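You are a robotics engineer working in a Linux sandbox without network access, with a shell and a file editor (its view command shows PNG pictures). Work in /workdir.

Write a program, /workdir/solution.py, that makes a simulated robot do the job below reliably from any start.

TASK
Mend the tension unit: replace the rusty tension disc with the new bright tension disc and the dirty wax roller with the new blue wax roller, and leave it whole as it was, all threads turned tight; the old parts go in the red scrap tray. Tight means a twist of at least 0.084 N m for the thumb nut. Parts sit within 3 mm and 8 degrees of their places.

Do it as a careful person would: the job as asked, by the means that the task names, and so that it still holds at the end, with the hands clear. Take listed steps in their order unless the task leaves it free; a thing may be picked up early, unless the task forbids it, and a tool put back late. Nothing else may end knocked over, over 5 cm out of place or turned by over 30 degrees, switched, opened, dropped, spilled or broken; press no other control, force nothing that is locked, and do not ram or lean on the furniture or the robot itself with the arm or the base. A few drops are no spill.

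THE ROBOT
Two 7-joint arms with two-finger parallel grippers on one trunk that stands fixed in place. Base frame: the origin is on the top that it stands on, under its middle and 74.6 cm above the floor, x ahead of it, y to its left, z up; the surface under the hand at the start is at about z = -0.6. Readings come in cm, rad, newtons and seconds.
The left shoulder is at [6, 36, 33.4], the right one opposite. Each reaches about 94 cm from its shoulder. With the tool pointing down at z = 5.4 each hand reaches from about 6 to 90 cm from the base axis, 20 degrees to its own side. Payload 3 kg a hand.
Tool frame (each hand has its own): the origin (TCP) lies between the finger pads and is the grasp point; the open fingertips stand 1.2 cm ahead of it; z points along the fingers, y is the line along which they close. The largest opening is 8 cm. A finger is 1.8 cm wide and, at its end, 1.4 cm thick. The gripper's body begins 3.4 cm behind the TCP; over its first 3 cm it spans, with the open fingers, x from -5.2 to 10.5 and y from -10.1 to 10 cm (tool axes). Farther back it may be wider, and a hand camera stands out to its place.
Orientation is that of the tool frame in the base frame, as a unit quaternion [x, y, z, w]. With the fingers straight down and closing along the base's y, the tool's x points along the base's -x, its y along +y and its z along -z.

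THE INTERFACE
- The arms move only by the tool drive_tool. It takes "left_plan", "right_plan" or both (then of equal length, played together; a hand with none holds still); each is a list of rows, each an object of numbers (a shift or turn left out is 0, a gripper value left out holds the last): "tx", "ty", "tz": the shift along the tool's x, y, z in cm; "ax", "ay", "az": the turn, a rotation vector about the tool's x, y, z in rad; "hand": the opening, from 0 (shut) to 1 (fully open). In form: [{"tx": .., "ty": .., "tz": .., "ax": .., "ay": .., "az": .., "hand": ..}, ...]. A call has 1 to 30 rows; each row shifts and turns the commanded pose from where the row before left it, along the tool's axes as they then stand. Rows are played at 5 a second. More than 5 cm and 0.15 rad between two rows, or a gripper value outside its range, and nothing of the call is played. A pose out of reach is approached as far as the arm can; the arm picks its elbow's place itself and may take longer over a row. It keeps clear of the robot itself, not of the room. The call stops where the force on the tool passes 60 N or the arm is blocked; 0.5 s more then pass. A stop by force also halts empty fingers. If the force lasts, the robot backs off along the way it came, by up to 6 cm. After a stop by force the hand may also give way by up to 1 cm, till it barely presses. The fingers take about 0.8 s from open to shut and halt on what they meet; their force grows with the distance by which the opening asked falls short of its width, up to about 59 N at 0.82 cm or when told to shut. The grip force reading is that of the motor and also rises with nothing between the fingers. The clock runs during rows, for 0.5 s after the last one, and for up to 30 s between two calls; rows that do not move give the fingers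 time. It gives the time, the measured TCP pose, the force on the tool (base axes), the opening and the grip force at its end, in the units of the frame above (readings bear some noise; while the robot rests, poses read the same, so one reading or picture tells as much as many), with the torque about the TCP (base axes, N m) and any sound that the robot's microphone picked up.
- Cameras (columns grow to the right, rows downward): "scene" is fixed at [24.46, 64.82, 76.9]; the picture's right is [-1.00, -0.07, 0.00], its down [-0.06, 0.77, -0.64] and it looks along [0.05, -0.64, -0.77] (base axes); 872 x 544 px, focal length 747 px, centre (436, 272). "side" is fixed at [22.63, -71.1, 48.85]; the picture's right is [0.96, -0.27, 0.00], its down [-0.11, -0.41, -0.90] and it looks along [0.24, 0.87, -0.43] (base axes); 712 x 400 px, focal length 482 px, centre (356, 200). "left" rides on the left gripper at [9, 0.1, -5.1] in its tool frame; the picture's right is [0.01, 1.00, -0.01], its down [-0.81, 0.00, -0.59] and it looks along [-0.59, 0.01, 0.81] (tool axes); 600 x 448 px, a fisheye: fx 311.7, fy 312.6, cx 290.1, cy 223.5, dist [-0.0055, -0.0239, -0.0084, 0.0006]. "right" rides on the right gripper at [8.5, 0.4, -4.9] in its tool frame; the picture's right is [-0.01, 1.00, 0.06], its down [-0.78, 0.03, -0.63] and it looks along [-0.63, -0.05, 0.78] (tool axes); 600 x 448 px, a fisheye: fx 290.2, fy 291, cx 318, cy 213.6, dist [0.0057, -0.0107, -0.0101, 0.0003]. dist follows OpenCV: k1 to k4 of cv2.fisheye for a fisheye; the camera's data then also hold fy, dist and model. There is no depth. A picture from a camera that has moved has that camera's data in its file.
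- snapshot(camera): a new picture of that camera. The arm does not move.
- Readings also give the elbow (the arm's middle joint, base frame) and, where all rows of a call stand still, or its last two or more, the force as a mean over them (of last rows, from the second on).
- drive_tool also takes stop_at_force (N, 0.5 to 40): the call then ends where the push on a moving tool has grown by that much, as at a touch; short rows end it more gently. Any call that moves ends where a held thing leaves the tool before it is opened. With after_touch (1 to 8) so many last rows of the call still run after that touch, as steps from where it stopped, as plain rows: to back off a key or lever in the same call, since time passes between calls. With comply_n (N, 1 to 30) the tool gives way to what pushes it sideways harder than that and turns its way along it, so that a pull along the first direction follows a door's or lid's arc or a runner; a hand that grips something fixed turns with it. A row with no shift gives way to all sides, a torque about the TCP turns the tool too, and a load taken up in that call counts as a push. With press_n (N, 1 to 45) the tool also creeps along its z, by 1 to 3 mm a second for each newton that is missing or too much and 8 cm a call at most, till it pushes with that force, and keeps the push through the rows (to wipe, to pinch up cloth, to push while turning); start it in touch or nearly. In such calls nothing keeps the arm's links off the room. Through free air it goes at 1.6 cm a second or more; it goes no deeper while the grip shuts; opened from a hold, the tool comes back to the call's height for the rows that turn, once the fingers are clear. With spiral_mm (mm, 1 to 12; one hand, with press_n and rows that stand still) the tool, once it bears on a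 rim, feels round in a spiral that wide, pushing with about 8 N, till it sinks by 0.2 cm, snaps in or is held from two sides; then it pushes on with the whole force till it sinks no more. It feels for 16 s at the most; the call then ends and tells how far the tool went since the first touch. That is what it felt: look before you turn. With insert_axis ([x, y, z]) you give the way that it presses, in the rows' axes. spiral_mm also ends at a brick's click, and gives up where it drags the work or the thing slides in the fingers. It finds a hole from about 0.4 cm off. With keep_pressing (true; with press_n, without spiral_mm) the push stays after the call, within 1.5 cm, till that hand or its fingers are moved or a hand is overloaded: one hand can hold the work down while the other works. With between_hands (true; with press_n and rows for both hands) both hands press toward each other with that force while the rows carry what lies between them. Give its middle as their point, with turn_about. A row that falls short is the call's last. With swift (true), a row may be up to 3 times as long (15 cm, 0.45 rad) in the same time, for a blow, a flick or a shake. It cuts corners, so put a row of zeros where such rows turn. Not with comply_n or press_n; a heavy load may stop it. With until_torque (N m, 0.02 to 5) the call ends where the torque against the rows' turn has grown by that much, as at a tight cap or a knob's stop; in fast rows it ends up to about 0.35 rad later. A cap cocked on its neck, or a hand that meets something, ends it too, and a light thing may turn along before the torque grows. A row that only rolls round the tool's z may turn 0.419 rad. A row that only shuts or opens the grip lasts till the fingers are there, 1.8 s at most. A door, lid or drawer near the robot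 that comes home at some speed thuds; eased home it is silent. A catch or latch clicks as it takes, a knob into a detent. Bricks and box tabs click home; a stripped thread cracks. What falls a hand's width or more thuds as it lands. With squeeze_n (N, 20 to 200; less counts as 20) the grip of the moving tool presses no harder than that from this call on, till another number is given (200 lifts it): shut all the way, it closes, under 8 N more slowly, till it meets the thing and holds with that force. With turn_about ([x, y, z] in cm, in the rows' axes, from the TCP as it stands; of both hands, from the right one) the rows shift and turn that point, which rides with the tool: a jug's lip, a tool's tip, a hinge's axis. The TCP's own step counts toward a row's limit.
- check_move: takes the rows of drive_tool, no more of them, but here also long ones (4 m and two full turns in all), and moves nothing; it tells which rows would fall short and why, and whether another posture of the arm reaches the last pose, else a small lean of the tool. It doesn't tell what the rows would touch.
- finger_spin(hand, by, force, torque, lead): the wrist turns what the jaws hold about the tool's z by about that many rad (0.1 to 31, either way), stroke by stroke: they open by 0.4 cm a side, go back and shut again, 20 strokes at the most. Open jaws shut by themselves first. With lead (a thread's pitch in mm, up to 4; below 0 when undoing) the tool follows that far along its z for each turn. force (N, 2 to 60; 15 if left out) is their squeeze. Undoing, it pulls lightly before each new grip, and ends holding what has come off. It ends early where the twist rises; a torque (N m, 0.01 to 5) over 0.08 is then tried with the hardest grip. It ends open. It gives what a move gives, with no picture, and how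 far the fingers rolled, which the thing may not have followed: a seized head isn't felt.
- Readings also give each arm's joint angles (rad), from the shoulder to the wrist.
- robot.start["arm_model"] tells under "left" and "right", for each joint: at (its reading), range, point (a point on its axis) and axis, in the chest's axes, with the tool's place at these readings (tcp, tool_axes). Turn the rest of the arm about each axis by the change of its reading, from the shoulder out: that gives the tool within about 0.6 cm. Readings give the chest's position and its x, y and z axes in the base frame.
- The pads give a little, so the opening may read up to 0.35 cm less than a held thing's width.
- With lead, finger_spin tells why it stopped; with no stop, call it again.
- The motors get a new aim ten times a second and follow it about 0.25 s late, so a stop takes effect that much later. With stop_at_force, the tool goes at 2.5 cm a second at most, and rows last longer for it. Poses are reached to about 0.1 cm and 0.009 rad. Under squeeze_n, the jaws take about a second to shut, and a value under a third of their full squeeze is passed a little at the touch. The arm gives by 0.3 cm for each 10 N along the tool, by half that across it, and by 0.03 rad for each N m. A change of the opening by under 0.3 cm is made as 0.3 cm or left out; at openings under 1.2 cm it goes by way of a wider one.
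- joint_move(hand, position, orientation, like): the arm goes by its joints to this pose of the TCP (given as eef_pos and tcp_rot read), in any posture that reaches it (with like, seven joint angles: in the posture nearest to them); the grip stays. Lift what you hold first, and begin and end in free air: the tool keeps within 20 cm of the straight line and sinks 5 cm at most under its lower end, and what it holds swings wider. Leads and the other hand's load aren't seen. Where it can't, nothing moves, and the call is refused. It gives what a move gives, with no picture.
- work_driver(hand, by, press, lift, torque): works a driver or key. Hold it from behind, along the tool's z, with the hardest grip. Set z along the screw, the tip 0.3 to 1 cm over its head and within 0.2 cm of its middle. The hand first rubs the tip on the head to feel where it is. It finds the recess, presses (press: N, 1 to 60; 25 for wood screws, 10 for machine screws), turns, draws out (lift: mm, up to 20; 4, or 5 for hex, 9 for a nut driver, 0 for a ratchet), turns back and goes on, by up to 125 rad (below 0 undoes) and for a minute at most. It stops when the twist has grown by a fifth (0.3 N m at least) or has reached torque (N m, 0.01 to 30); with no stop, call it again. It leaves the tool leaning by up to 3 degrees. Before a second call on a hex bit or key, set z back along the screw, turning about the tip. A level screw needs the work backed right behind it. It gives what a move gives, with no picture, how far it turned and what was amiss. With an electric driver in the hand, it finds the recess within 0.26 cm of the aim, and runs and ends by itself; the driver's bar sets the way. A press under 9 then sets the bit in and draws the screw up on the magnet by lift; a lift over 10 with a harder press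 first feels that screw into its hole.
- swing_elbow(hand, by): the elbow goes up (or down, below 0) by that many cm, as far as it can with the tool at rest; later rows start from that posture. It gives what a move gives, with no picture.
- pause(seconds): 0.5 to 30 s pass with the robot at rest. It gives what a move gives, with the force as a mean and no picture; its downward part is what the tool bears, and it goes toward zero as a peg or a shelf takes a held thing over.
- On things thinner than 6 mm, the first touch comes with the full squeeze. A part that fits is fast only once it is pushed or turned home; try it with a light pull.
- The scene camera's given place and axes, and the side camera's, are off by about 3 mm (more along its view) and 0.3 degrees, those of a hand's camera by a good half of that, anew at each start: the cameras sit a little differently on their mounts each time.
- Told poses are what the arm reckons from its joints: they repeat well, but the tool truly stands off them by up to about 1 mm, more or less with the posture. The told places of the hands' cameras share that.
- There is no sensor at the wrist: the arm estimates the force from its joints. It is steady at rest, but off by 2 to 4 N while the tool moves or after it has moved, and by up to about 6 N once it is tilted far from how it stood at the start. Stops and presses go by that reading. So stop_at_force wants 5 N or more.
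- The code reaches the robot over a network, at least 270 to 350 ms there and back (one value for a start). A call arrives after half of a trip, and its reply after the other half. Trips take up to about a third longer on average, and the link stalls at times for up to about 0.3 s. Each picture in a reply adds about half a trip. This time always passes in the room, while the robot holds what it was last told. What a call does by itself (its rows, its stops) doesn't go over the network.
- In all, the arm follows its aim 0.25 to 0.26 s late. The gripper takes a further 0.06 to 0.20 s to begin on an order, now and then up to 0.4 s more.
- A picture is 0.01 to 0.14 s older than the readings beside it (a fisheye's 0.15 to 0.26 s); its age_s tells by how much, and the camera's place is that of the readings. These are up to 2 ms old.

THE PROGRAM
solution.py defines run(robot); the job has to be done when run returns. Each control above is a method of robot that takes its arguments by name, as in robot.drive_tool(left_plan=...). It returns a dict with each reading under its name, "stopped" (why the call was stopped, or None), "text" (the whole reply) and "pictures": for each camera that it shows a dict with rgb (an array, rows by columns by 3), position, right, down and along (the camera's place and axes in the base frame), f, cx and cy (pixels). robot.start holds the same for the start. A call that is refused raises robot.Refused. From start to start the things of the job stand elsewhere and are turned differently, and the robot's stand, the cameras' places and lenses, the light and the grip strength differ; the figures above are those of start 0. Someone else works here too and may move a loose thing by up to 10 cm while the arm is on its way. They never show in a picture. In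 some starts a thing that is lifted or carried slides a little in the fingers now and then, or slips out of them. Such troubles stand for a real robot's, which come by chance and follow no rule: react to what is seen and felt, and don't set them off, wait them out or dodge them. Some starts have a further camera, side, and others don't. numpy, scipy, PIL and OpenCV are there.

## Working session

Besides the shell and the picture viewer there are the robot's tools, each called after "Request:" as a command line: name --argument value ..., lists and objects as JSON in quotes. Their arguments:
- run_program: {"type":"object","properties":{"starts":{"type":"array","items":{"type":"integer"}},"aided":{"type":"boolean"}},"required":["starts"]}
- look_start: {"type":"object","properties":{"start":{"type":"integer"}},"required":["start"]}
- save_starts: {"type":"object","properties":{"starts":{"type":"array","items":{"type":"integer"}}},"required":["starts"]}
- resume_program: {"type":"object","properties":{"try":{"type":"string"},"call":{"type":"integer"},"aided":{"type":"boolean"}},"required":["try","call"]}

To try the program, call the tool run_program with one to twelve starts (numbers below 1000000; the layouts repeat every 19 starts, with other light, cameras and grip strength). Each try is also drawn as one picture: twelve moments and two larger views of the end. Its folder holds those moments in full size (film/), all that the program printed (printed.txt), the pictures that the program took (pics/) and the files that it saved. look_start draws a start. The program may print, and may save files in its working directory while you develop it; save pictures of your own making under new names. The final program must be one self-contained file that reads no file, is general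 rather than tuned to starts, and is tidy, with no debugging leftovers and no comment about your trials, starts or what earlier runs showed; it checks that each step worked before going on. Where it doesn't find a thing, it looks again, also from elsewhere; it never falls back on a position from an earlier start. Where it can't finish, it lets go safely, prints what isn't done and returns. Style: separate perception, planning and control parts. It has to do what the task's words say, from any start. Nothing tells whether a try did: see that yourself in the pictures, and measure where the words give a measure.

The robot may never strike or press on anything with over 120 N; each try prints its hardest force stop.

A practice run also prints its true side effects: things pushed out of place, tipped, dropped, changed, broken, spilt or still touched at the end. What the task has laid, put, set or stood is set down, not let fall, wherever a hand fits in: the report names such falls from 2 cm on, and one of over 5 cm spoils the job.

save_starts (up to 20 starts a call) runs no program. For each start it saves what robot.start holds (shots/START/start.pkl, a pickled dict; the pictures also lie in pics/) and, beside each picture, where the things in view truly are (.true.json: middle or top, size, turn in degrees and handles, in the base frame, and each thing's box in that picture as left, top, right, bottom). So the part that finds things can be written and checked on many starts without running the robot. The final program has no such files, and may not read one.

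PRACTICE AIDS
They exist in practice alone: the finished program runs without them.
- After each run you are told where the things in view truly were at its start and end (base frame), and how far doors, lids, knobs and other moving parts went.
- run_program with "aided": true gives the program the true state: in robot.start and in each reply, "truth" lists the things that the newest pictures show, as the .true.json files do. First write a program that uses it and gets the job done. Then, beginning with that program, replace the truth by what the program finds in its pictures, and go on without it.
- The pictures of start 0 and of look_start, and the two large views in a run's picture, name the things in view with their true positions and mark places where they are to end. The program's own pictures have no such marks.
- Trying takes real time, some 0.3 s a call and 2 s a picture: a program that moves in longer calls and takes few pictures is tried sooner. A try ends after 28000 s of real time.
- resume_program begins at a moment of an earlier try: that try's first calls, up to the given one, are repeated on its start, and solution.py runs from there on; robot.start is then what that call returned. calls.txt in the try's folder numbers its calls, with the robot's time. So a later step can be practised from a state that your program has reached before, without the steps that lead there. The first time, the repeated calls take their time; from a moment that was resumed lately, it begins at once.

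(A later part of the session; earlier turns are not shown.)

```bash
cd /workdir; cat src/e_plan.py src/f_arm.py
```

```text
# ------------------------------------------------------------------------------------------
# Planning
# ------------------------------------------------------------------------------------------

FINGERTIP = 1.2       # from the TCP to the ends of the fingers
WRIST = 21.0          # from the TCP back to the wrist
FOREARM = ((-5, 0, -9), (-3.5, -3.5, -9), (-3.5, 3.5, -9), (0, -6, -8), (0, 6, -8), (9, -6, -5), (9, 4, -6),
           (9, 13, -4), (17, -6, 0), (17, 12, 1))    # its underside: inward, to the left and up from the wrist
LOOK_PITCH = -0.45    # at this pitch the camera looks nearly straight down
YAWS = np.arange(24) * np.pi / 12


@dataclass
class Stance:
    """A pose of a tool."""
    tcp: np.ndarray
    axes: np.ndarray

    @property
    def yaw(self):
        ahead = -swing(self.axes[:, 2], -UP) @ self.axes[:, 0]
        return float(np.arctan2(ahead[1], ahead[0]))

    def shifted(self, shift):
        return Stance(self.tcp + shift, self.axes)

    def raised(self, height):
        return self.shifted(UP * height)

    def at_least(self, z):
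        return self.raised(max(z - self.tcp[2], 0.0))

    def backed(self, distance):
        return self.shifted(-distance * self.axes[:, 2])

    def local(self, pose):
        return pose.moved(self.axes.T, -self.axes.T @ self.tcp)

    def world(self, pose):
        return pose.moved(self.axes, self.tcp)


@dataclass
class Limb:
    """The build of an arm, as far as planning needs it."""
    shoulder: np.ndarray
    roll_range: tuple
    camera: np.ndarray

    def polar(self, point):
        return gap(point, self.shoulder), float(np.arctan2(*(point - self.shoulder)[1::-1]))

    def roll(self, stance):
        """About where the last joint stands in a stance."""
        middle = np.mean(self.roll_range)
        return middle + wrapped(self.polar(stance.tcp)[1] - stance.yaw - middle)

    def strain(self, stance):
        """0 for an easy stance, rising toward the ends of the arm's range; infinite beyond them."""
        roll = self.roll(stance)
        spare = min(roll - self.roll_range[0], self.roll_range[1] - roll)
        wrist = stance.backed(WRIST).tcp
        stretch, to_neighbour = gap(wrist, self.shoulder), gap(wrist, self.shoulder * [1, -1, 1])
        if spare < 0.3 or not 30.5 < stretch < 76 or to_neighbour < 17:
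            return np.inf
        return (0.25 * abs(roll) + max(0.8 - spare, 0) + 0.1 * max(abs(stretch - 52) - 19, 0)
                + 0.4 * max(20 - to_neighbour, 0))

    def hand_points(self, opening):
        """Points on the underside of the hand in the tool's frame, the fingertips first."""
        fingers = [(x, sign * (opening / 2 + out), z)
                   for out, z in ((0, FINGERTIP), (0.7, FINGERTIP), (1.4, FINGERTIP), (1.7, 0.3), (2.2, -0.6),
                                  (3.0, -1.6), (4.0, -2.6))
                   for x in (-0.9, 0, 0.9) for sign in (-1, 1)]
        body = [(x, y, z) for x, z in ((-3.3, -4.6), (-2.1, -3.4), (0, -3.4), (2.1, -3.4), (3.3, -4.6))
                for y in np.linspace(-10.2, 10.2, 15)]
        box = [(x, y, z) for x, z in ((-5.2, -4.2), (-4.0, -4.2), (-9.5, -11.0)) for y in (-2.2, -1.1, 0, 1.1, 2.2)]
        camera = [self.camera + (x, y, 0.4) for x in (-2, -0.7, 0.7, 2) for y in (-2.2, -0.7, 0.7, 2.2)]
        return np.array(fingers + body + box + camera)

    def clearance(self, stances, opening, blocks):
        """For each stance, about how far hand and forearm stay from the blocks."""
        tcps, axes = np.array([s.tcp for s in stances]), np.array([s.axes for s in stances])
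        hand = self.hand_points(opening)
        wrists = tcps - WRIST * axes[:, :, 2]
        inward = unit((self.shoulder - wrists) * [1, 1, 0])
        forearm = [wrists + back * inward + left * np.cross(inward, UP) + UP * up for back, left, up in FOREARM]
        points = np.concatenate([tcps[:, None] + hand @ axes.transpose(0, 2, 1), np.stack(forearm, 1)], 1)
        tips = np.append(hand[:, 2] == FINGERTIP, np.zeros(len(forearm)))    # these may rest on things
        return np.min([np.maximum(block.beside(points), (block.above(points) + 0.25 * tips) * (1 + 6 * tips)).min(1)
                       for block in blocks], 0)


def cruise_height(bench):
    """A height of the TCP at which a held part passes over the unit."""
    return bench.table - TABLE_LEVEL * bench.scale + 4.0


def path(limb, waypoints, first_roll, step=4.0, turn=0.13):
    """Close stances through waypoints. They sweep round the shoulder and keep the wrist in its range."""
    stances = []
    rolls = [first_roll] + [limb.roll(stance) for stance in waypoints[1:]]
    for k, (start, goal) in enumerate(zip(waypoints, waypoints[1:])):
        if abs(wrapped(goal.yaw - start.yaw)) < 0.2 and gap(start.tcp, goal.tcp) < 3:
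            rolls[k + 1] = rolls[k] + wrapped(rolls[k + 1] - rolls[k])
        ends = np.array([[*limb.polar(s.tcp), s.tcp[2], roll, *s.axes[:, 2]]
                         for s, roll in ((start, rolls[k]), (goal, rolls[k + 1]))])
        change = ends[1] - ends[0]
        length = np.linalg.norm([change[0], change[1] * ends[:, 0].max(), change[2]])
        angle = abs(change[1] - change[3]) + 1.2 * angle_between(start.axes[:, 2], goal.axes[:, 2])
        count = int(max(length / step, angle / turn)) + 1
        for share in np.arange(1, count + 1) / count:
            radius, bearing, z, roll, *pointing = ends[0] + share * change
            stances.append(Stance(at_height(limb.shoulder + radius * heading(bearing), z),
                                  swing(-UP, unit(np.array(pointing))) @ downward(bearing - roll)))
    return stances


def route(limb, bench, start, first_roll, goal):
    """Waypoints from a stance to the cruising height over a goal that keep off the tall things."""
    low = cruise_height(bench)
    up, over = start.at_least(low), goal.at_least(low)
    routes = [[up, over]]
    if bench.plate is not None:
        hub = [bench.plate.middle[0] + 2, (up.tcp[1] + over.tcp[1]) / 2, max(up.tcp[2], over.tcp[2])]
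        radius, bearing = limb.polar(np.array(hub))
        hub = at_height(limb.shoulder + max(radius, 32) * heading(bearing), hub[2])
        routes.append([up, Stance(hub, downward(bearing)), over])
    routes += [[up, up.at_least(z), over.at_least(z), over] for z in (low + 8, low + 16, low + 24)]
    margins = [limb.clearance(path(limb, waypoints, first_roll, 2.0), 8.0, bench.tall_blocks()).min()
               for waypoints in routes]
    return routes[int(np.argmax(np.minimum(margins, min(2.5, max(margins) - 0.2))))]


def ranked(limb, bench, options, opening, without=None, least=0.25):
    """The stances among (stance, cost) options that the arm can take and come to, the best first."""
    options = [(stance, cost + limb.strain(stance)) for stance, cost in options]
    options = [option for option in options if np.isfinite(option[1])]
    if not options:
        return []
    stances, costs = zip(*options)
    blocks = bench.blocks(without)
    room = np.minimum(limb.clearance(stances, opening, blocks),
                      limb.clearance([stance.backed(2.5) for stance in stances], opening, blocks))
    return [stances[k] for k in np.argsort(costs - 1.2 * np.minimum(room, 2.0)) if room[k] > least]


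def overlooks(limb, bench, point, z):
    """Stances at about the height z from which the camera looks straight down on a point."""
    options = []
    for yaw in YAWS:
        axes = downward(yaw, LOOK_PITCH)
        for rise in (0, 5, 10, 16):
            for ahead in (2, -3, 7):
                tcp = at_height(point - axes @ limb.camera - ahead * heading(yaw), z + rise)
                options.append((Stance(tcp, axes), 0.15 * rise + 0.1 * abs(ahead - 2)))
    return ranked(limb, bench, options, 8.0, least=1.5)


def side_looks(limb, bench, point, yaw, apart):
    """Stances from which the camera sees a point aslant, if it can be at an angle apart from a heading."""
    options = [(Stance(at_height(point - short * heading(yaw + turn), cruise_height(bench) + rise), downward(yaw + turn)),
                2 * abs(abs(wrapped(turn)) - apart) + 0.15 * rise + 0.1 * abs(short - 3))
               for turn in YAWS for rise in (0, 5, 10) for short in (3, 0, 7)]
    return ranked(limb, bench, options, 8.0, least=1.5)


def grasp_stance(part, pose, closing, lean=0.0):
    """The grasp across the part along a closing direction, with the fingers leaning off its axis."""
    top = pose.axis if pose.axis[2] > -0.3 else -pose.axis
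    closing = unit(closing - top * (closing @ top))
    pointing = turned(closing * lean) @ -top
    depth = (part.reach - part.height / 2) * pose.scale
    return Stance(pose.middle + pointing * (depth - FINGERTIP),
                  np.column_stack([np.cross(closing, pointing), closing, pointing]))


def grasps(limb, bench, part, pose, opening, least):
    """Ways to take a part that leave some least room round the hand, the best first."""
    leans, offsets = ([0.0], [0.0]) if bench.is_at_post(part, pose.middle) else (np.arange(-7, 8) * 0.22, (0, -0.4, 0.4))
    options = []
    for yaw in YAWS[np.abs(np.cos(YAWS) * pose.axis[0] + np.sin(YAWS) * pose.axis[1]) < 0.6]:
        for lean in leans:
            stance = grasp_stance(part, pose, heading(yaw), lean)
            options += [(stance.shifted(offset * stance.axes[:, 0]), 3 * abs(lean) + bool(lean) + 2 * bool(offset))
                        for offset in offsets if stance.axes[2, 2] < -0.65]
    return ranked(limb, bench, options, opening, part, least)


def tipped(part, held, stance):
    """The stance in which a held part is tipped a little over the edge of its foot."""
    edge = stance.tcp + stance.axes @ (held.middle + [0.0, part.radius, part.height / 2])
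    rotation = turned(0.25 * stance.axes[:, 0])
    return Stance(edge + rotation @ (stance.tcp - edge), rotation @ stance.axes)


def handover_stance(limb):
    """Where a hand holds a part out to the other hand, with its fingers level."""
    return Stance(np.array([33.0, 0.0, 32.0]), swing(-UP, np.array([0, -np.sign(limb.shoulder[1]), 0])) @ downward(0.0))


def takeover_stance(part, held, giving):
    """The grasp of a held part from its free end, across the fingers that hold it."""
    pose = giving.world(replace(held, axis=held.axis * np.sign(held.axis[2])))
    return grasp_stance(part, pose, np.cross(pose.axis, UP))


def carrying(held, axes, middle):
    """The stance nearest to some tool axes that stands a held part upright with its middle at a point."""
    axis = axes @ held.axis
    axes = swing(axis, UP if axis[2] >= 0 else -UP) @ axes
    return Stance(middle - axes @ held.middle, axes)


def squared(held, axes, target):
    """As carrying, to a target pose, with the square hole turned as the target's."""
    stance = carrying(held, axes, target.middle)
    if target.side is None:
        return stance
    side = stance.axes @ held.side
    turn = wrapped(np.arctan2(np.cross(side, target.side)[2], side @ target.side), np.pi / 2)
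    return carrying(held, turned(UP * turn) @ stance.axes, target.middle)


def is_handy(part, held):
    """Whether a part sits in the fingers so that it can be put on its post."""
    upright = abs(held.axis[2]) if part.two_sided else -held.axis[2]
    if part is NUT:
        return upright > np.cos(0.09) and abs(held.middle[0]) < 0.25
    return upright > np.cos(0.3) and abs(held.middle[0]) < 0.75


def is_upside_down(part, held):
    return not part.two_sided and held.axis[2] > 0.3


def seatings(limb, bench, part, held):
    """Stances that bring a held part to its seat, the best first."""
    seat = bench.seat(part)
    options = [(squared(held, downward(yaw), seat), 0.0) for yaw in (YAWS if seat.side is None else YAWS[::6])]
    return ranked(limb, bench, options, 2 * part.radius * bench.scale + 1.0, part, least=0.0)


def lowering(part, held, axes, spot):
    """The stance with some tool axes in which a held part, or else the fingers, touch the ground at a spot."""
    pose = held.moved(axes, 0.0)
    lowest = min(pose.middle[2] - part.half_height(pose), FINGERTIP * axes[2, 2] - 0.9 * abs(axes[2, 0]))
    return Stance(spot - at_height(pose.middle, lowest), axes)


def lowerings(limb, bench, part, held, spots):
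    """Stances that lay a held part on one of some (spot, cost), as level as the hand allows; the best first."""
    level = wrapped(np.arctan2(-held.axis[0], -held.axis[2]), 2 * np.pi if held.axis[2] < 0.3 else np.pi)
    pitches = {float(np.clip(level, -limit, limit)) for limit in (0.0, 0.25, 0.45, 0.6, 0.78)}
    options = [(lowering(part, held, downward(yaw, pitch), spot), cost + 6 * abs(pitch - level))
               for spot, cost in spots for yaw in YAWS for pitch in pitches]
    return ranked(limb, bench, options, 2 * part.radius * bench.scale + 1.0, part, least=0.0)


def free_spots(bench, part, limbs):
    """Roomy places on the table near the part's post that all the given arms reach, with their costs."""
    grid = level_grid(at_height(bench.post(part), bench.table), 26, 1.0).reshape(-1, 3)
    room = np.min([block.beside(grid) - (3 if block.top > bench.table + 12 else 0)
                   for block in bench.blocks(part) if block.top > bench.table + 0.1]
                  + [np.linalg.norm((grid - spot)[:, :2], axis=1) for spot in bench.shunned], 0)
    cost = 0.05 * np.linalg.norm(grid - bench.post(part), axis=1) - 0.5 * np.minimum(room, 7.0)
    for limb in limbs:
        cost += 0.4 * np.maximum(np.abs(np.linalg.norm((grid - limb.shoulder)[:, :2], axis=1) - 50) - 16, 0)
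    spots = []
    for k in np.argsort(cost):
        if room[k] > 3.5 and len(spots) < 5 and all(gap(grid[k], spot) > 4 for spot, _ in spots):
            spots.append((grid[k], cost[k]))
    return spots


def tray_spots(bench):
    """Places on the tray's floor that no other part takes up, with their costs."""
    spots = []
    for along in (-2.8, 2.8, -4.0, 4.0, -1.6, 1.6):
        for across in (0.0, -1.5, 1.5):
            spot = at_height(bench.tray.point(along, across), bench.table + TRAY_FLOOR)
            if all(gap(spot, pose.middle) > 5.0 for pose in bench.parts.values()):
                doubts = sum(gap(spot, other) < 2.5 for other in bench.shunned)
                spots.append((spot, abs(abs(along) - 2.8) + abs(across) + 3 * doubts))
    return spots


# ------------------------------------------------------------------------------------------
# Control
# ------------------------------------------------------------------------------------------

TOUCH = 6.0    # N; a push that has grown by this much counts as a touch
GIVE = 0.04    # how far the arm and the work give for each newton


class Arm:
    """Moves one arm, works its fingers and takes its camera's pictures."""

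    def __init__(self, robot, hand):
        self.robot, self.hand = robot, hand
        self.part = self.held = None    # what the fingers hold, and its pose in the tool's frame
        self.snapped = False            # whether the last sound of the cap was that of its going home
        self._read(robot.start)
        self.mount = Mount(robot.start["pictures"][hand], self.stance.tcp, self.stance.axes)
        model = robot.start["arm_model"][hand]
        shoulder = robot.start["chest position"] + np.array(model["point"][1]) @ robot.start["chest axes"]
        self.sense = np.sign(np.dot(model["axis"][6], model["tool_axes"][2]))    # the arms mirror each other
        self.limb = Limb(shoulder, tuple(sorted(self.sense * np.array(model["range"][6]))), self.mount.place)
        self.easy_joints = self.joints

    def _read(self, reply):
        self.stance = Stance(np.array(reply[self.hand + "_eef_pos"], float),
                             Rotation.from_quat(reply[self.hand + "_tcp_rot"]).as_matrix())
        self.opening = reply[self.hand + "_gripper_width"]
        self.joints = [float(angle) for angle in reply[self.hand + "_joint angles"]]
        sounds = str(reply.get("heard"))
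        if "snap" in sounds or "pop" in sounds:
            self.snapped = sounds.rfind("snap") > sounds.rfind("pop")
        return reply

    @property
    def roll(self):
        reading = self.sense * self.joints[6]
        return reading + wrapped(self.limb.roll(self.stance) - reading)

    def _rows(self, stances):
        rows = []
        for start, goal in zip([self.stance] + stances, stances):
            step = [*start.axes.T @ (goal.tcp - start.tcp), *Rotation.from_matrix(start.axes.T @ goal.axes).as_rotvec()]
            rows.append(dict(zip(("tx", "ty", "tz", "ax", "ay", "az"), map(float, step))))
        return rows

    def drive(self, rows, **options):
        """Plays rows; gives why they were stopped, or None."""
        for first in range(0, len(rows), 30):
            plan = {self.hand + "_plan": rows[first:first + 30]}
            stopped = self._read(self.robot.drive_tool(**plan, **options))["stopped"]
            if stopped:
                self._read(self.robot.pause(seconds=0.5))
            if self.part and (self.opening < 2 * self.part.radius - 1.2 or "left the tool" in str(stopped)):
                part, self.part = self.part, None
                raise Slipped(part, self.stance.world(self.held))
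            if stopped:
                return stopped
        return None

    def reaches(self, waypoints):
        """Whether the robot finds all of a way through waypoints in reach."""
        rows = self._rows(path(self.limb, [self.stance] + waypoints, self.roll, 14.0, 0.8))
        try:
            return "fall short" not in self.robot.check_move(**{self.hand + "_plan": rows})["text"]
        except self.robot.Refused:
            return False

    def move(self, *waypoints, step=4.0, opening=None):
        """Goes through waypoints in free air."""
        rows = self._rows(path(self.limb, [self.stance, *waypoints], self.roll, min(step, 2.5) if self.part else step))
        if opening is not None:
            rows[-1]["hand"] = opening / 8
        stopped = self.drive(rows + [{}])
        goal = waypoints[-1]
        if stopped or np.linalg.norm(self.stance.tcp - goal.tcp) > 1.2 or np.abs(self.stance.axes - goal.axes).max() > 0.1:
            raise Blocked(f"the {self.hand} hand did not get where it was sent")

    def creep(self, goal, step=0.5, force=TOUCH):
        """Goes toward a goal till it touches something; gives how far it stayed short."""
        rows = self._rows(path(self.limb, [self.stance, goal], self.roll, step, 0.05))
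        stopped = self.drive(rows, stop_at_force=force)
        short = float(np.linalg.norm(goal.tcp - self.stance.tcp))
        if short > 0.3 and not stopped:
            self._ease(self.stance.tcp - goal.tcp)
        return short

    def _ease(self, shift):
        """Takes a push off by moving the arm's aim back."""
        self.drive(self._rows([self.stance.shifted(shift * share) for share in (0.25, 0.5, 0.75, 1.0)]))

    def press(self, force, **options):
        """Pushes straight down with a force, and takes the push off again."""
        axis = [float(v) for v in self.stance.axes.T @ -UP]
        if not self.drive([{}] * 5, press_n=force, insert_axis=axis, **options):
            self._ease(UP * GIVE * force)

    def wiggle(self):
        self.drive([{"ty": 0.15 * sign} for sign in (1, 1, -1, -1, -1, -1, 1, 1)] + [{"az": 0.3}, {"az": -0.3}] * 2 + [{}])

    def unwind(self, goal):
        """Goes to a goal by the joints, into an easy posture."""
        self._read(self.robot.joint_move(hand=self.hand, position=goal.tcp.tolist(), like=self.easy_joints,
                                         orientation=Rotation.from_matrix(goal.axes).as_quat().tolist()))

    def open_to(self, opening):
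        self.part = None
        self.drive([{"hand": min(opening / 8, 1.0)}, {}])

    def shut(self, squeeze):
        self.drive([{"hand": 0.0}, {}, {}], squeeze_n=squeeze)

    def grip(self, part, held, squeeze):
        """Closes on a part that is expected at a pose in the tool's frame."""
        opening = self.opening
        self.shut(squeeze)
        if abs(self.opening + 0.1 - 2 * part.radius * held.scale) > 0.45:
            self.open_to(max(opening, self.opening + 0.6))
            raise Mishap(f"the fingers did not close on the {part.name}")
        self.part, self.held = part, replace(held, middle=held.middle * [1, 0, 1])

    def spin(self, **options):
        """Turns what is between the fingers, stroke by stroke; gives why that ended."""
        return self._read(self.robot.finger_spin(hand=self.hand, **options))["stopped"] or ""

    def look(self):
        picture = self.robot.snapshot(camera=self.hand)["pictures"][self.hand]
        view = View(picture, self.mount, self.opening, self.part is not None)
        self.stance = Stance(view.tcp, view.axes)
        return view
```

```bash
cd /workdir; cat src/g_job.py
```

```text
# ------------------------------------------------------------------------------------------
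# The job
# ------------------------------------------------------------------------------------------

SURVEY_HEIGHT, CLEAR_HEIGHT = 28.0, 36.0
SURVEY_LINES = {"left": (48.0, 22.0), "right": (-18.0, 8.0)}
REST = {"left": (36.0, 58.0, CLEAR_HEIGHT), "right": (36.0, -45.0, CLEAR_HEIGHT)}
THREAD_LEAD = 1.2        # mm a turn
TIGHTENING_TWIST = 0.35  # N m; it has to overcome the drag of the last part turn as well
SQUEEZE = {NUT: 40, CAP: 70}


class Crew:
    """Gets both arms about. The right one works at the unit; the left helps where the right doesn't reach."""

    def __init__(self, robot):
        self.arms = self.worker, self.helper = [Arm(robot, hand) for hand in HANDS]
        self.bench = Bench({arm.hand: arm.limb.shoulder for arm in self.arms})

    def other(self, arm):
        return self.helper if arm is self.worker else self.worker

    def arms_for(self, point):
        """Both arms, the one better placed for a point first."""
        return self.arms if gap(point, self.worker.limb.shoulder) < 73 else self.arms[::-1]

    def route(self, arm, goal):
        return route(arm.limb, self.bench, arm.stance, arm.roll, goal)

    def fly(self, arm, waypoints, opening=None):
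        """Moves an arm high over the table; where it gets stuck on the way, frees it upward."""
        try:
            arm.move(*waypoints, opening=opening)
        except Blocked:
            if arm.stance.tcp[2] > cruise_height(self.bench) - 1:
                radius, bearing = arm.limb.polar(arm.stance.tcp)
                above = at_height(arm.limb.shoulder + np.clip(radius, 36, 65) * heading(bearing), CLEAR_HEIGHT)
                arm.unwind(Stance(above, downward(bearing)))
            raise

    def rest(self, arm):
        goal = Stance(np.array(REST[arm.hand]), downward(0.0))
        if np.linalg.norm(arm.stance.tcp - goal.tcp) > 2:
            self.fly(arm, self.route(arm, goal) if self.bench.plate else [arm.stance.at_least(CLEAR_HEIGHT), goal])

    def travel(self, arm, goal, opening=None):
        """Takes an arm to the cruising height over a goal, with the other arm out of its way."""
        self.rest(self.other(arm))
        self.fly(arm, self.route(arm, goal), None if arm.part else opening)

    def rise(self, arm):
        arm.move(arm.stance.backed(1.5), arm.stance.backed(1.5).at_least(cruise_height(self.bench)), step=2.0)

    def first_in_reach(self, arm, stances):
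        for stance in stances[:3] + stances[3:60:3]:
            self.rest(self.other(arm))
            if arm.reaches(self.route(arm, stance) + [stance]):
                return stance
        return None

    def look_from(self, arms, stances_of):
        """A view by the first of some arms that reaches one of its stances, or None."""
        for arm in arms:
            stance = self.first_in_reach(arm, stances_of(arm))
            if stance is not None:
                self.travel(arm, stance, 8.0)
                return arm.look()
        return None

    def overlook(self, point, rise=0.0):
        z = cruise_height(self.bench) + rise
        return self.look_from(self.arms_for(point), lambda arm: overlooks(arm.limb, self.bench, point, z))

    def side_look(self, point, turn=0.0):
        return self.look_from(self.arms_for(point),
                              lambda arm: side_looks(arm.limb, self.bench, point, arm.stance.yaw, turn))

    def survey(self, offset):
        """Views of the whole table from high up, by both hands."""
        views = []
        for arm in (self.helper, self.worker):
            self.rest(arm)
            for y in SURVEY_LINES[arm.hand]:
                tcp = np.array([38.0, y, SURVEY_HEIGHT]) + offset * np.array([1.0, 0.5, 1.0])
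                self.travel(arm, Stance(tcp, downward(0.0, LOOK_PITCH)), 8.0)
                views.append(arm.look())
        return views


class Finder(Crew):
    """Finds things, and keeps the bench up to date with them."""

    def map_bench(self):
        bench = self.bench
        for offset in (0.0, 4.0, 8.0):
            views = self.survey(offset)
            plate, tray = find_plate(views, bench), find_tray(views, bench)
            if plate and tray:
                break
        else:
            raise Failed("the unit or the scrap tray is not to be seen")
        bench.plate, bench.tray = plate, tray
        bench.board, bench.leaflet = find_furniture(views, bench)
        for part in (NEW_DISC, NEW_ROLLER):
            for place in likely_places(part, views, bench)[:1]:
                bench.parts[part] = Pose(place)

    def views_round(self, point, looks):
        """Close views of a point by the working hand; each look is a turn, a step ahead and a height."""
        views = []
        for turn, ahead, height in looks:
            yaw = self.worker.limb.polar(point)[1] + turn
            self.travel(self.worker, Stance(point + ahead * heading(yaw) + UP * height, downward(yaw)), 8.0)
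            views.append(self.worker.look())
        return views

    def height_by_touch(self, top):
        """How much higher than seen a top is felt to be."""
        arm = self.worker
        arm.shut(20)
        arm.move(Stance(top + UP * (FINGERTIP + 1.0), arm.stance.axes))
        if not arm.creep(arm.stance.raised(-2.0), 0.1):
            raise Mishap("the nut is not where it was seen")
        error = float(np.clip(arm.stance.tcp[2] - FINGERTIP - top[2], -0.5, 0.5))
        arm.move(arm.stance.raised(1.5))
        return error

    def measure_unit(self):
        """Finds both posts exactly, and on the way how the working hand's camera truly sits."""
        bench, mount = self.bench, self.worker.mount
        for rise in (3.0, 8.0):
            view = self.overlook(bench.plate.middle, rise)
            nut, cap = (view and top_part(part, view, bench) for part in (NUT, CAP))
            if nut and cap:
                break
        else:
            raise Failed("the nut or the cap is not to be seen on the unit")
        cap_views = self.views_round(cap.middle, ((-0.6, 4, 8), (-0.6, 0, 5.5), (0.6, 0, 5.5)))
        nut_views = self.views_round(nut.middle, ((1.6, 0, 4), (-1.3, 0, 4), (0, 4, 8), (0, 0, 4)))
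        stud, miss = calibrate_on_stud(nut_views, nut)
        cap = fit(CAP, cap, cap_views, 0.4, size=0.03)
        nut = fit(NUT, Pose(stud - UP * NUT.height / 2, scale=gap(stud, cap.middle) / POST_SPACING), nut_views, 0.1)
        if miss > 3 or min(nut.score, cap.score) < LIKELY or abs(cap.scale - nut.scale) > 0.04:
            raise Mishap("the views of the unit don't agree")
        error = self.height_by_touch(nut.middle + UP * NUT.half_height(nut))
        mount.shift = mount.shift - UP * error
        bench.set_posts(stud + UP * error, cap.middle)
        bench.fitted = {NUT, WEIGHT, OLD_DISC, CAP, OLD_ROLLER}
        bench.parts.update({part: bench.seat(part) for part in bench.fitted})

    def see_tray(self):
        """Finds the tray anew, as it may have been moved."""
        for rise, offset in ((8.0, None), (18.0, None), (None, 0.0), (None, 8.0)):
            views = [self.overlook(self.bench.tray.middle, rise)] if rise else self.survey(offset)
            tray = all(views) and find_tray(views, self.bench)
            if tray:
                self.bench.tray = tray
                return
        raise Failed("the scrap tray is not to be found")

    def inspect(self, part, place):
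        """Looks closely for a loose part near a place; gives its pose and the views of it, or None."""
        bench, above = self.bench, self.overlook(place)
        points = sightings(part, above, bench, place, 16) if above else []
        poses = [pose_at(part, [above], bench, point) for _, point in points]
        poses = [pose for pose in poses if not bench.has_double(part, pose.middle)]
        pose = max(poses, key=lambda pose: pose.evidence, default=None)
        if pose is None or pose.evidence < 0.6 * part.proof:
            return None
        if gap(pose.middle, place) > 3:
            above = self.overlook(pose.middle) or above
        views = [view for view in (above, self.side_look(pose.middle)) if view]
        for seen, proof in ((pose_at(part, views, bench, pose.middle), part.proof), (pose, 1.4 * part.proof)):
            if seen.evidence > proof and seen.score > LIKELY:
                return at_rest(part, seen, bench), views
        return None

    def inspect_post(self, part):
        """Looks for a part on its post; gives its pose, or None."""
        looks = [self.side_look(self.bench.post(part), turn) for turn in (0.0, 1.3)]
        views = [view for view in looks if view]
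        pose = pose_on_post(part, views, self.bench) if views else None
        return at_rest(part, pose, self.bench) if pose and pose.score > SEATED else None

    def places_to_try(self, part):
        if part in self.bench.parts:
            last = self.bench.parts.pop(part).middle
            yield from (last, last)
        for offset in (0.0, 8.0):
            places = likely_places(part, self.survey(offset), self.bench)
            yield from [place for place in places if not self.bench.has_double(part, place)][:3]
            yield self.bench.post(part)

    def locate(self, part):
        """Finds a part wherever it is; gives its pose and the views of it."""
        for place in self.places_to_try(part):
            pose, views = self.inspect(part, place) or (None, [])
            if pose is None and self.bench.is_at_post(part, place):
                pose = self.inspect_post(part)
            if pose is not None:
                self.bench.parts[part] = pose
                return pose, views
        raise Failed(f"the {part.name} is not to be found")

    def check_seat(self, part):
        """Makes sure that a part sits in its place on the unit."""
        pose, seat = self.inspect_post(part), self.bench.seat(part)
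        if pose is None or abs(pose.middle[2] - seat.middle[2]) > 0.3 or pose.tilt > 0.12:
            raise Mishap(f"the {part.name} does not sit in its place")
        self.bench.fitted.add(part)
        self.bench.parts[part] = seat


class Handler(Finder):
    """Takes parts, holds them and puts them down."""

    def pick(self, part):
        """Takes a part from wherever it is; gives the arm that holds it."""
        for arm in self.arms:
            if arm.part is part:
                return arm
        pose, views = (self.bench.seat(part), []) if part in self.bench.fitted else self.locate(part)
        cover = self.bench.cover(part)
        if cover:
            self.lay_aside(self.pick(cover))
            raise Mishap(f"the {part.name} lay under the {cover.name}")
        for slack, least in ((1.4, 0.25), (0.7, 0.2), (0.7, -0.8)):
            opening = 2 * part.radius * pose.scale + slack
            for arm in self.arms_for(pose.middle):
                grasp = self.first_in_reach(arm, grasps(arm.limb, self.bench, part, pose, opening, least))
                if grasp is not None:
                    self.take(arm, part, self.reach_for(arm, part, pose, views, grasp, opening))
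                    return arm
        raise Mishap(f"no hand gets at the {part.name}")

    def reach_for(self, arm, part, pose, views, grasp, opening):
        """Brings the open fingers round a part, with a last look on the way; gives the part's pose."""
        near = grasp.backed(2.8)
        self.travel(arm, near, opening)
        if arm.creep(near, force=10) > 0.5:
            raise Mishap(f"something is in the way to the {part.name}")
        if views:
            view = arm.look()
            seen = refit(part, pose, [view], 0.25)
            if seen.score < LIKELY:
                raise Mishap(f"the {part.name} is no longer where it was")
            seen = at_rest(part, refit(part, seen, [view] + [v for v in views if v.mount is arm.mount]), self.bench)
            grasp, pose = grasp.shifted(seen.middle - pose.middle), seen
        if arm.creep(grasp.backed(0.6), 0.3) > 0.45 or arm.creep(grasp, 0.12) > 0.45:
            raise Mishap(f"the fingers don't get round the {part.name}")
        return pose

    def take(self, arm, part, pose):
        """Grips the part between the open fingers and brings it up to the cruising height."""
        bench, at_post = self.bench, self.bench.is_at_post(part, pose.middle)
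        bench.fitted.discard(part)
        held = arm.stance.local(pose)
        if at_post and part is NUT:
            self.unscrew(arm)
        if at_post:
            bench.parts.pop(part)
        arm.grip(part, held, SQUEEZE.get(part, 30))
        bench.parts.pop(part, None)
        if at_post:
            self.loosen(arm)
            self.draw_off(arm)
        else:
            if bench.parts_at(pose.middle):
                arm.creep(tipped(part, held, arm.stance), force=15)
            self.rise(arm)

    def unscrew(self, arm):
        for _ in range(6):
            if "come off" in arm.spin(by=-25, force=25, lead=-THREAD_LEAD):
                return
        raise Mishap("the thumb nut does not come off")

    def loosen(self, arm):
        """Wiggles the held part while it is still on its post, as the disc under it may cling to it."""
        if arm.part in (WEIGHT, OLD_DISC, NEW_DISC):
            arm.move(arm.stance.raised(0.8), step=0.3)
            arm.wiggle()

    def draw_off(self, arm):
        """Draws the held part straight up along its post."""
        arm.move(arm.stance.at_least(self.bench.post(arm.part)[2] + 2.8), step=0.4)
        arm.move(arm.stance.at_least(cruise_height(self.bench)))

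    def see_hold(self, arm):
        """Looks how the part sits in the fingers now; gives the view, and whether the part was made out."""
        view = arm.look()
        pose = pose_in_hand(arm.part, arm.stance.world(arm.held), view)
        if pose.score > LIKELY:
            arm.held = arm.stance.local(pose)
        return view, pose.score > LIKELY

    def let_go(self, arm):
        """Opens the fingers a little and draws the hand back."""
        self.bench.parts[arm.part] = replace(arm.stance.world(arm.held), score=SURE)
        arm.open_to(arm.opening + 1.1)
        self.rise(arm)

    def set_down(self, arm, spots, ground):
        """Lays the held part on one of some spots, if a look shows the bare ground's colour there."""
        part = arm.part
        self.see_hold(arm)
        stance = self.first_in_reach(arm, lowerings(arm.limb, self.bench, part, arm.held, spots))
        if stance is None:
            raise Mishap(f"there is no room to put the {part.name} down")
        spot = stance.world(arm.held).middle
        spot = at_height(spot, self.bench.ground(spot))
        self.travel(arm, stance)
        view, _ = self.see_hold(arm)
        if not is_bare(view, spot, part.radius + 0.3, ground):
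            self.bench.shunned.append(spot)
            raise Mishap(f"the spot for the {part.name} is taken")
        stance = lowering(part, arm.held, stance.axes, spot)
        arm.move(stance.raised(3.5))
        if arm.creep(stance.raised(0.7), 0.25) > 0.3:
            self.bench.shunned.append(spot)
            raise Mishap(f"the {part.name} met something on the way down")
        arm.creep(stance.raised(-1.0), 0.12)
        self.let_go(arm)

    def lay_aside(self, arm):
        self.set_down(arm, free_spots(self.bench, arm.part, [arm.limb, self.worker.limb]), GREY)

    def hand_over(self, giver):
        """Passes the held part to the other hand, which takes it by its other end."""
        taker, part = self.other(giver), giver.part
        self.travel(giver, handover_stance(giver.limb))
        self.see_hold(giver)
        pose = giver.stance.world(giver.held)
        grasp = takeover_stance(part, giver.held, giver.stance)
        if not taker.reaches([grasp.backed(6.0)]):
            self.lay_aside(giver)
            raise Mishap(f"the other hand does not get at the {part.name}")
        taker.move(grasp.backed(6.0), opening=giver.opening + 2.0)
        taker.move(grasp.backed(2.8))
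        seen = refit(part, pose, [taker.look()], 0.25)
        if seen.score > LIKELY:
            grasp, pose = grasp.shifted(seen.middle - pose.middle), seen
        try:
            taker.creep(grasp, 0.3, force=10)
            taker.grip(part, taker.stance.local(pose), SQUEEZE.get(part, 30))
            giver.open_to(giver.opening + 2.0)
        finally:
            taker.move(taker.stance.backed(10.0))

    def fetch(self, part, any_way_up=False):
        """Gets a part into the working hand."""
        for _ in range(5):
            arm = self.pick(part)
            if is_upside_down(part, arm.held) and not any_way_up:
                self.hand_over(arm)
            elif arm is self.helper:
                self.lay_aside(arm)
            else:
                return
        raise Mishap(f"the {part.name} does not come to lie the right way up")

    def line_up(self, arm, stance):
        """Brings the held part just over its post; gives the stance that seats it, or None if it is held badly."""
        part, entry = arm.part, self.bench.entry(arm.part)
        for _ in range(3):
            arm.move(stance.raised(entry + 1.2), step=1.0)
            if not (self.see_hold(arm)[1] and is_handy(part, arm.held)):
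                return None
            stance = squared(arm.held, stance.axes, self.bench.seat(part))
            if gap(stance.tcp, arm.stance.tcp) < 0.25:
                break
        arm.move(stance.raised(entry + 0.5), step=0.3)
        return stance

    def thread_on(self, part):
        """Fetches a part and lowers it on its post as far as it goes; gives the height of the TCP that seats it."""
        arm, entry = self.worker, self.bench.entry(part)
        self.fetch(part)
        handy = self.see_hold(arm)[1] and is_handy(part, arm.held)
        stance = self.first_in_reach(arm, seatings(arm.limb, self.bench, part, arm.held)) if handy else None
        if stance:
            self.travel(arm, stance)
        entered = entry - (0.12 if part is NUT else 0.25)
        for spiral in (0, 2, 4):
            stance = stance and self.line_up(arm, stance)
            if not stance:
                break
            arm.creep(stance.raised(entry - 0.4), 0.15)
            if spiral and arm.stance.tcp[2] > stance.tcp[2] + entered:
                arm.press(8, spiral_mm=spiral)
            if arm.stance.tcp[2] < stance.tcp[2] + entered:
                arm.creep(stance.raised(-0.4), 0.25)
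                return stance.tcp[2]
        self.draw_off(arm)
        self.lay_aside(arm)
        raise Mishap(f"the {part.name} did not go on its post as it was held")


class Job(Handler):
    """The steps of the repair."""

    def remove(self, part):
        self.lay_aside(self.pick(part))

    def scrap(self, part):
        self.fetch(part, any_way_up=True)
        self.see_tray()
        self.set_down(self.worker, tray_spots(self.bench), RED)

    def check_scrap(self, part):
        """Makes sure that an old part still lies in the tray."""
        self.see_tray()
        if self.bench.tray.beside(self.locate(part)[0].middle) > -1.5:
            self.scrap(part)
            raise Mishap(f"the {part.name} did not lie in the tray")

    def install(self, part):
        arm = self.worker
        if self.thread_on(part) < arm.stance.tcp[2] - 0.35:
            arm.press(8, spiral_mm=2)
        self.let_go(arm)
        self.check_seat(part)

    def install_cap(self):
        arm = self.worker
        home = self.thread_on(CAP)
        for force in (14, 26, 40):
            if not arm.snapped:
                arm.creep(Stance(at_height(arm.stance.tcp, home - 0.4 - GIVE * force), arm.stance.axes), 0.15, force)
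        if not arm.snapped:
            arm.press(45)
        self.let_go(arm)
        if not arm.snapped:
            raise Mishap("the retaining cap did not snap home")
        self.check_seat(CAP)

    def install_nut(self):
        arm = self.worker
        home = self.thread_on(NUT)
        self.bench.parts[NUT], arm.part = self.bench.seat(NUT), None
        tight = any("twist" in arm.spin(by=25, force=20, lead=THREAD_LEAD, torque=TIGHTENING_TWIST)
                    for _ in range(6) if arm.stance.tcp[2] > home - 0.5)
        tight = tight and "twist" in arm.spin(by=3, force=40, lead=THREAD_LEAD, torque=TIGHTENING_TWIST)
        arm.open_to(2 * NUT.radius + 1.2)
        self.rise(arm)
        if not tight:
            raise Mishap("the thumb nut did not get tight")
        self.check_seat(NUT)

    def attempt(self, step, *arguments, tries=10):
        """Does a step, and does it again from where things then are if something goes wrong."""
        for _ in range(tries):
            try:
                return step(*arguments)
            except (Mishap, self.worker.robot.Refused) as mishap:
                print(f"Trying again: {mishap}.")
                reason = mishap
                if isinstance(mishap, Slipped):
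                    self.bench.parts[mishap.part] = mishap.pose
        raise Failed(reason)

    def clear_hand(self, arm):
        """Puts down what a hand still holds, and takes the hand away from the work."""
        if arm.part:
            try:
                self.lay_aside(arm)
            except Mishap:
                if arm.part:
                    arm.creep(arm.stance.raised(self.bench.table - arm.stance.tcp[2]), 0.25)
                    self.let_go(arm)
        self.rest(arm)

    def run(self):
        steps = [("find the unit and the tray", self.map_bench),
                 ("measure the unit", self.measure_unit),
                 ("take the thumb nut off", self.remove, NUT),
                 ("take the weight off", self.remove, WEIGHT),
                 ("scrap the rusty disc", self.scrap, OLD_DISC),
                 ("fit the new disc", self.install, NEW_DISC),
                 ("put the weight back", self.install, WEIGHT),
                 ("screw the thumb nut tight", self.install_nut),
                 ("take the cap off", self.remove, CAP),
                 ("scrap the dirty roller", self.scrap, OLD_ROLLER),
                 ("fit the new roller", self.install, NEW_ROLLER),
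                 ("press the cap back on", self.install_cap),
                 ("check that the rusty disc is in the tray", self.check_scrap, OLD_DISC),
                 ("check that the dirty roller is in the tray", self.check_scrap, OLD_ROLLER)]
        try:
            while steps:
                self.attempt(*steps[0][1:])
                steps.pop(0)
            print("The tension unit is mended.")
        except Failed as failure:
            print(f"Stopped, as {failure}. Not done: {'; '.join(step[0] for step in steps)}.")
        finally:
            for arm in self.arms:
                try:
                    self.attempt(self.clear_hand, arm, tries=3)
                except Failed as failure:
                    print(f"The {arm.hand} hand is not clear, as {failure}.")


def run(robot):
    Job(robot).run()
```

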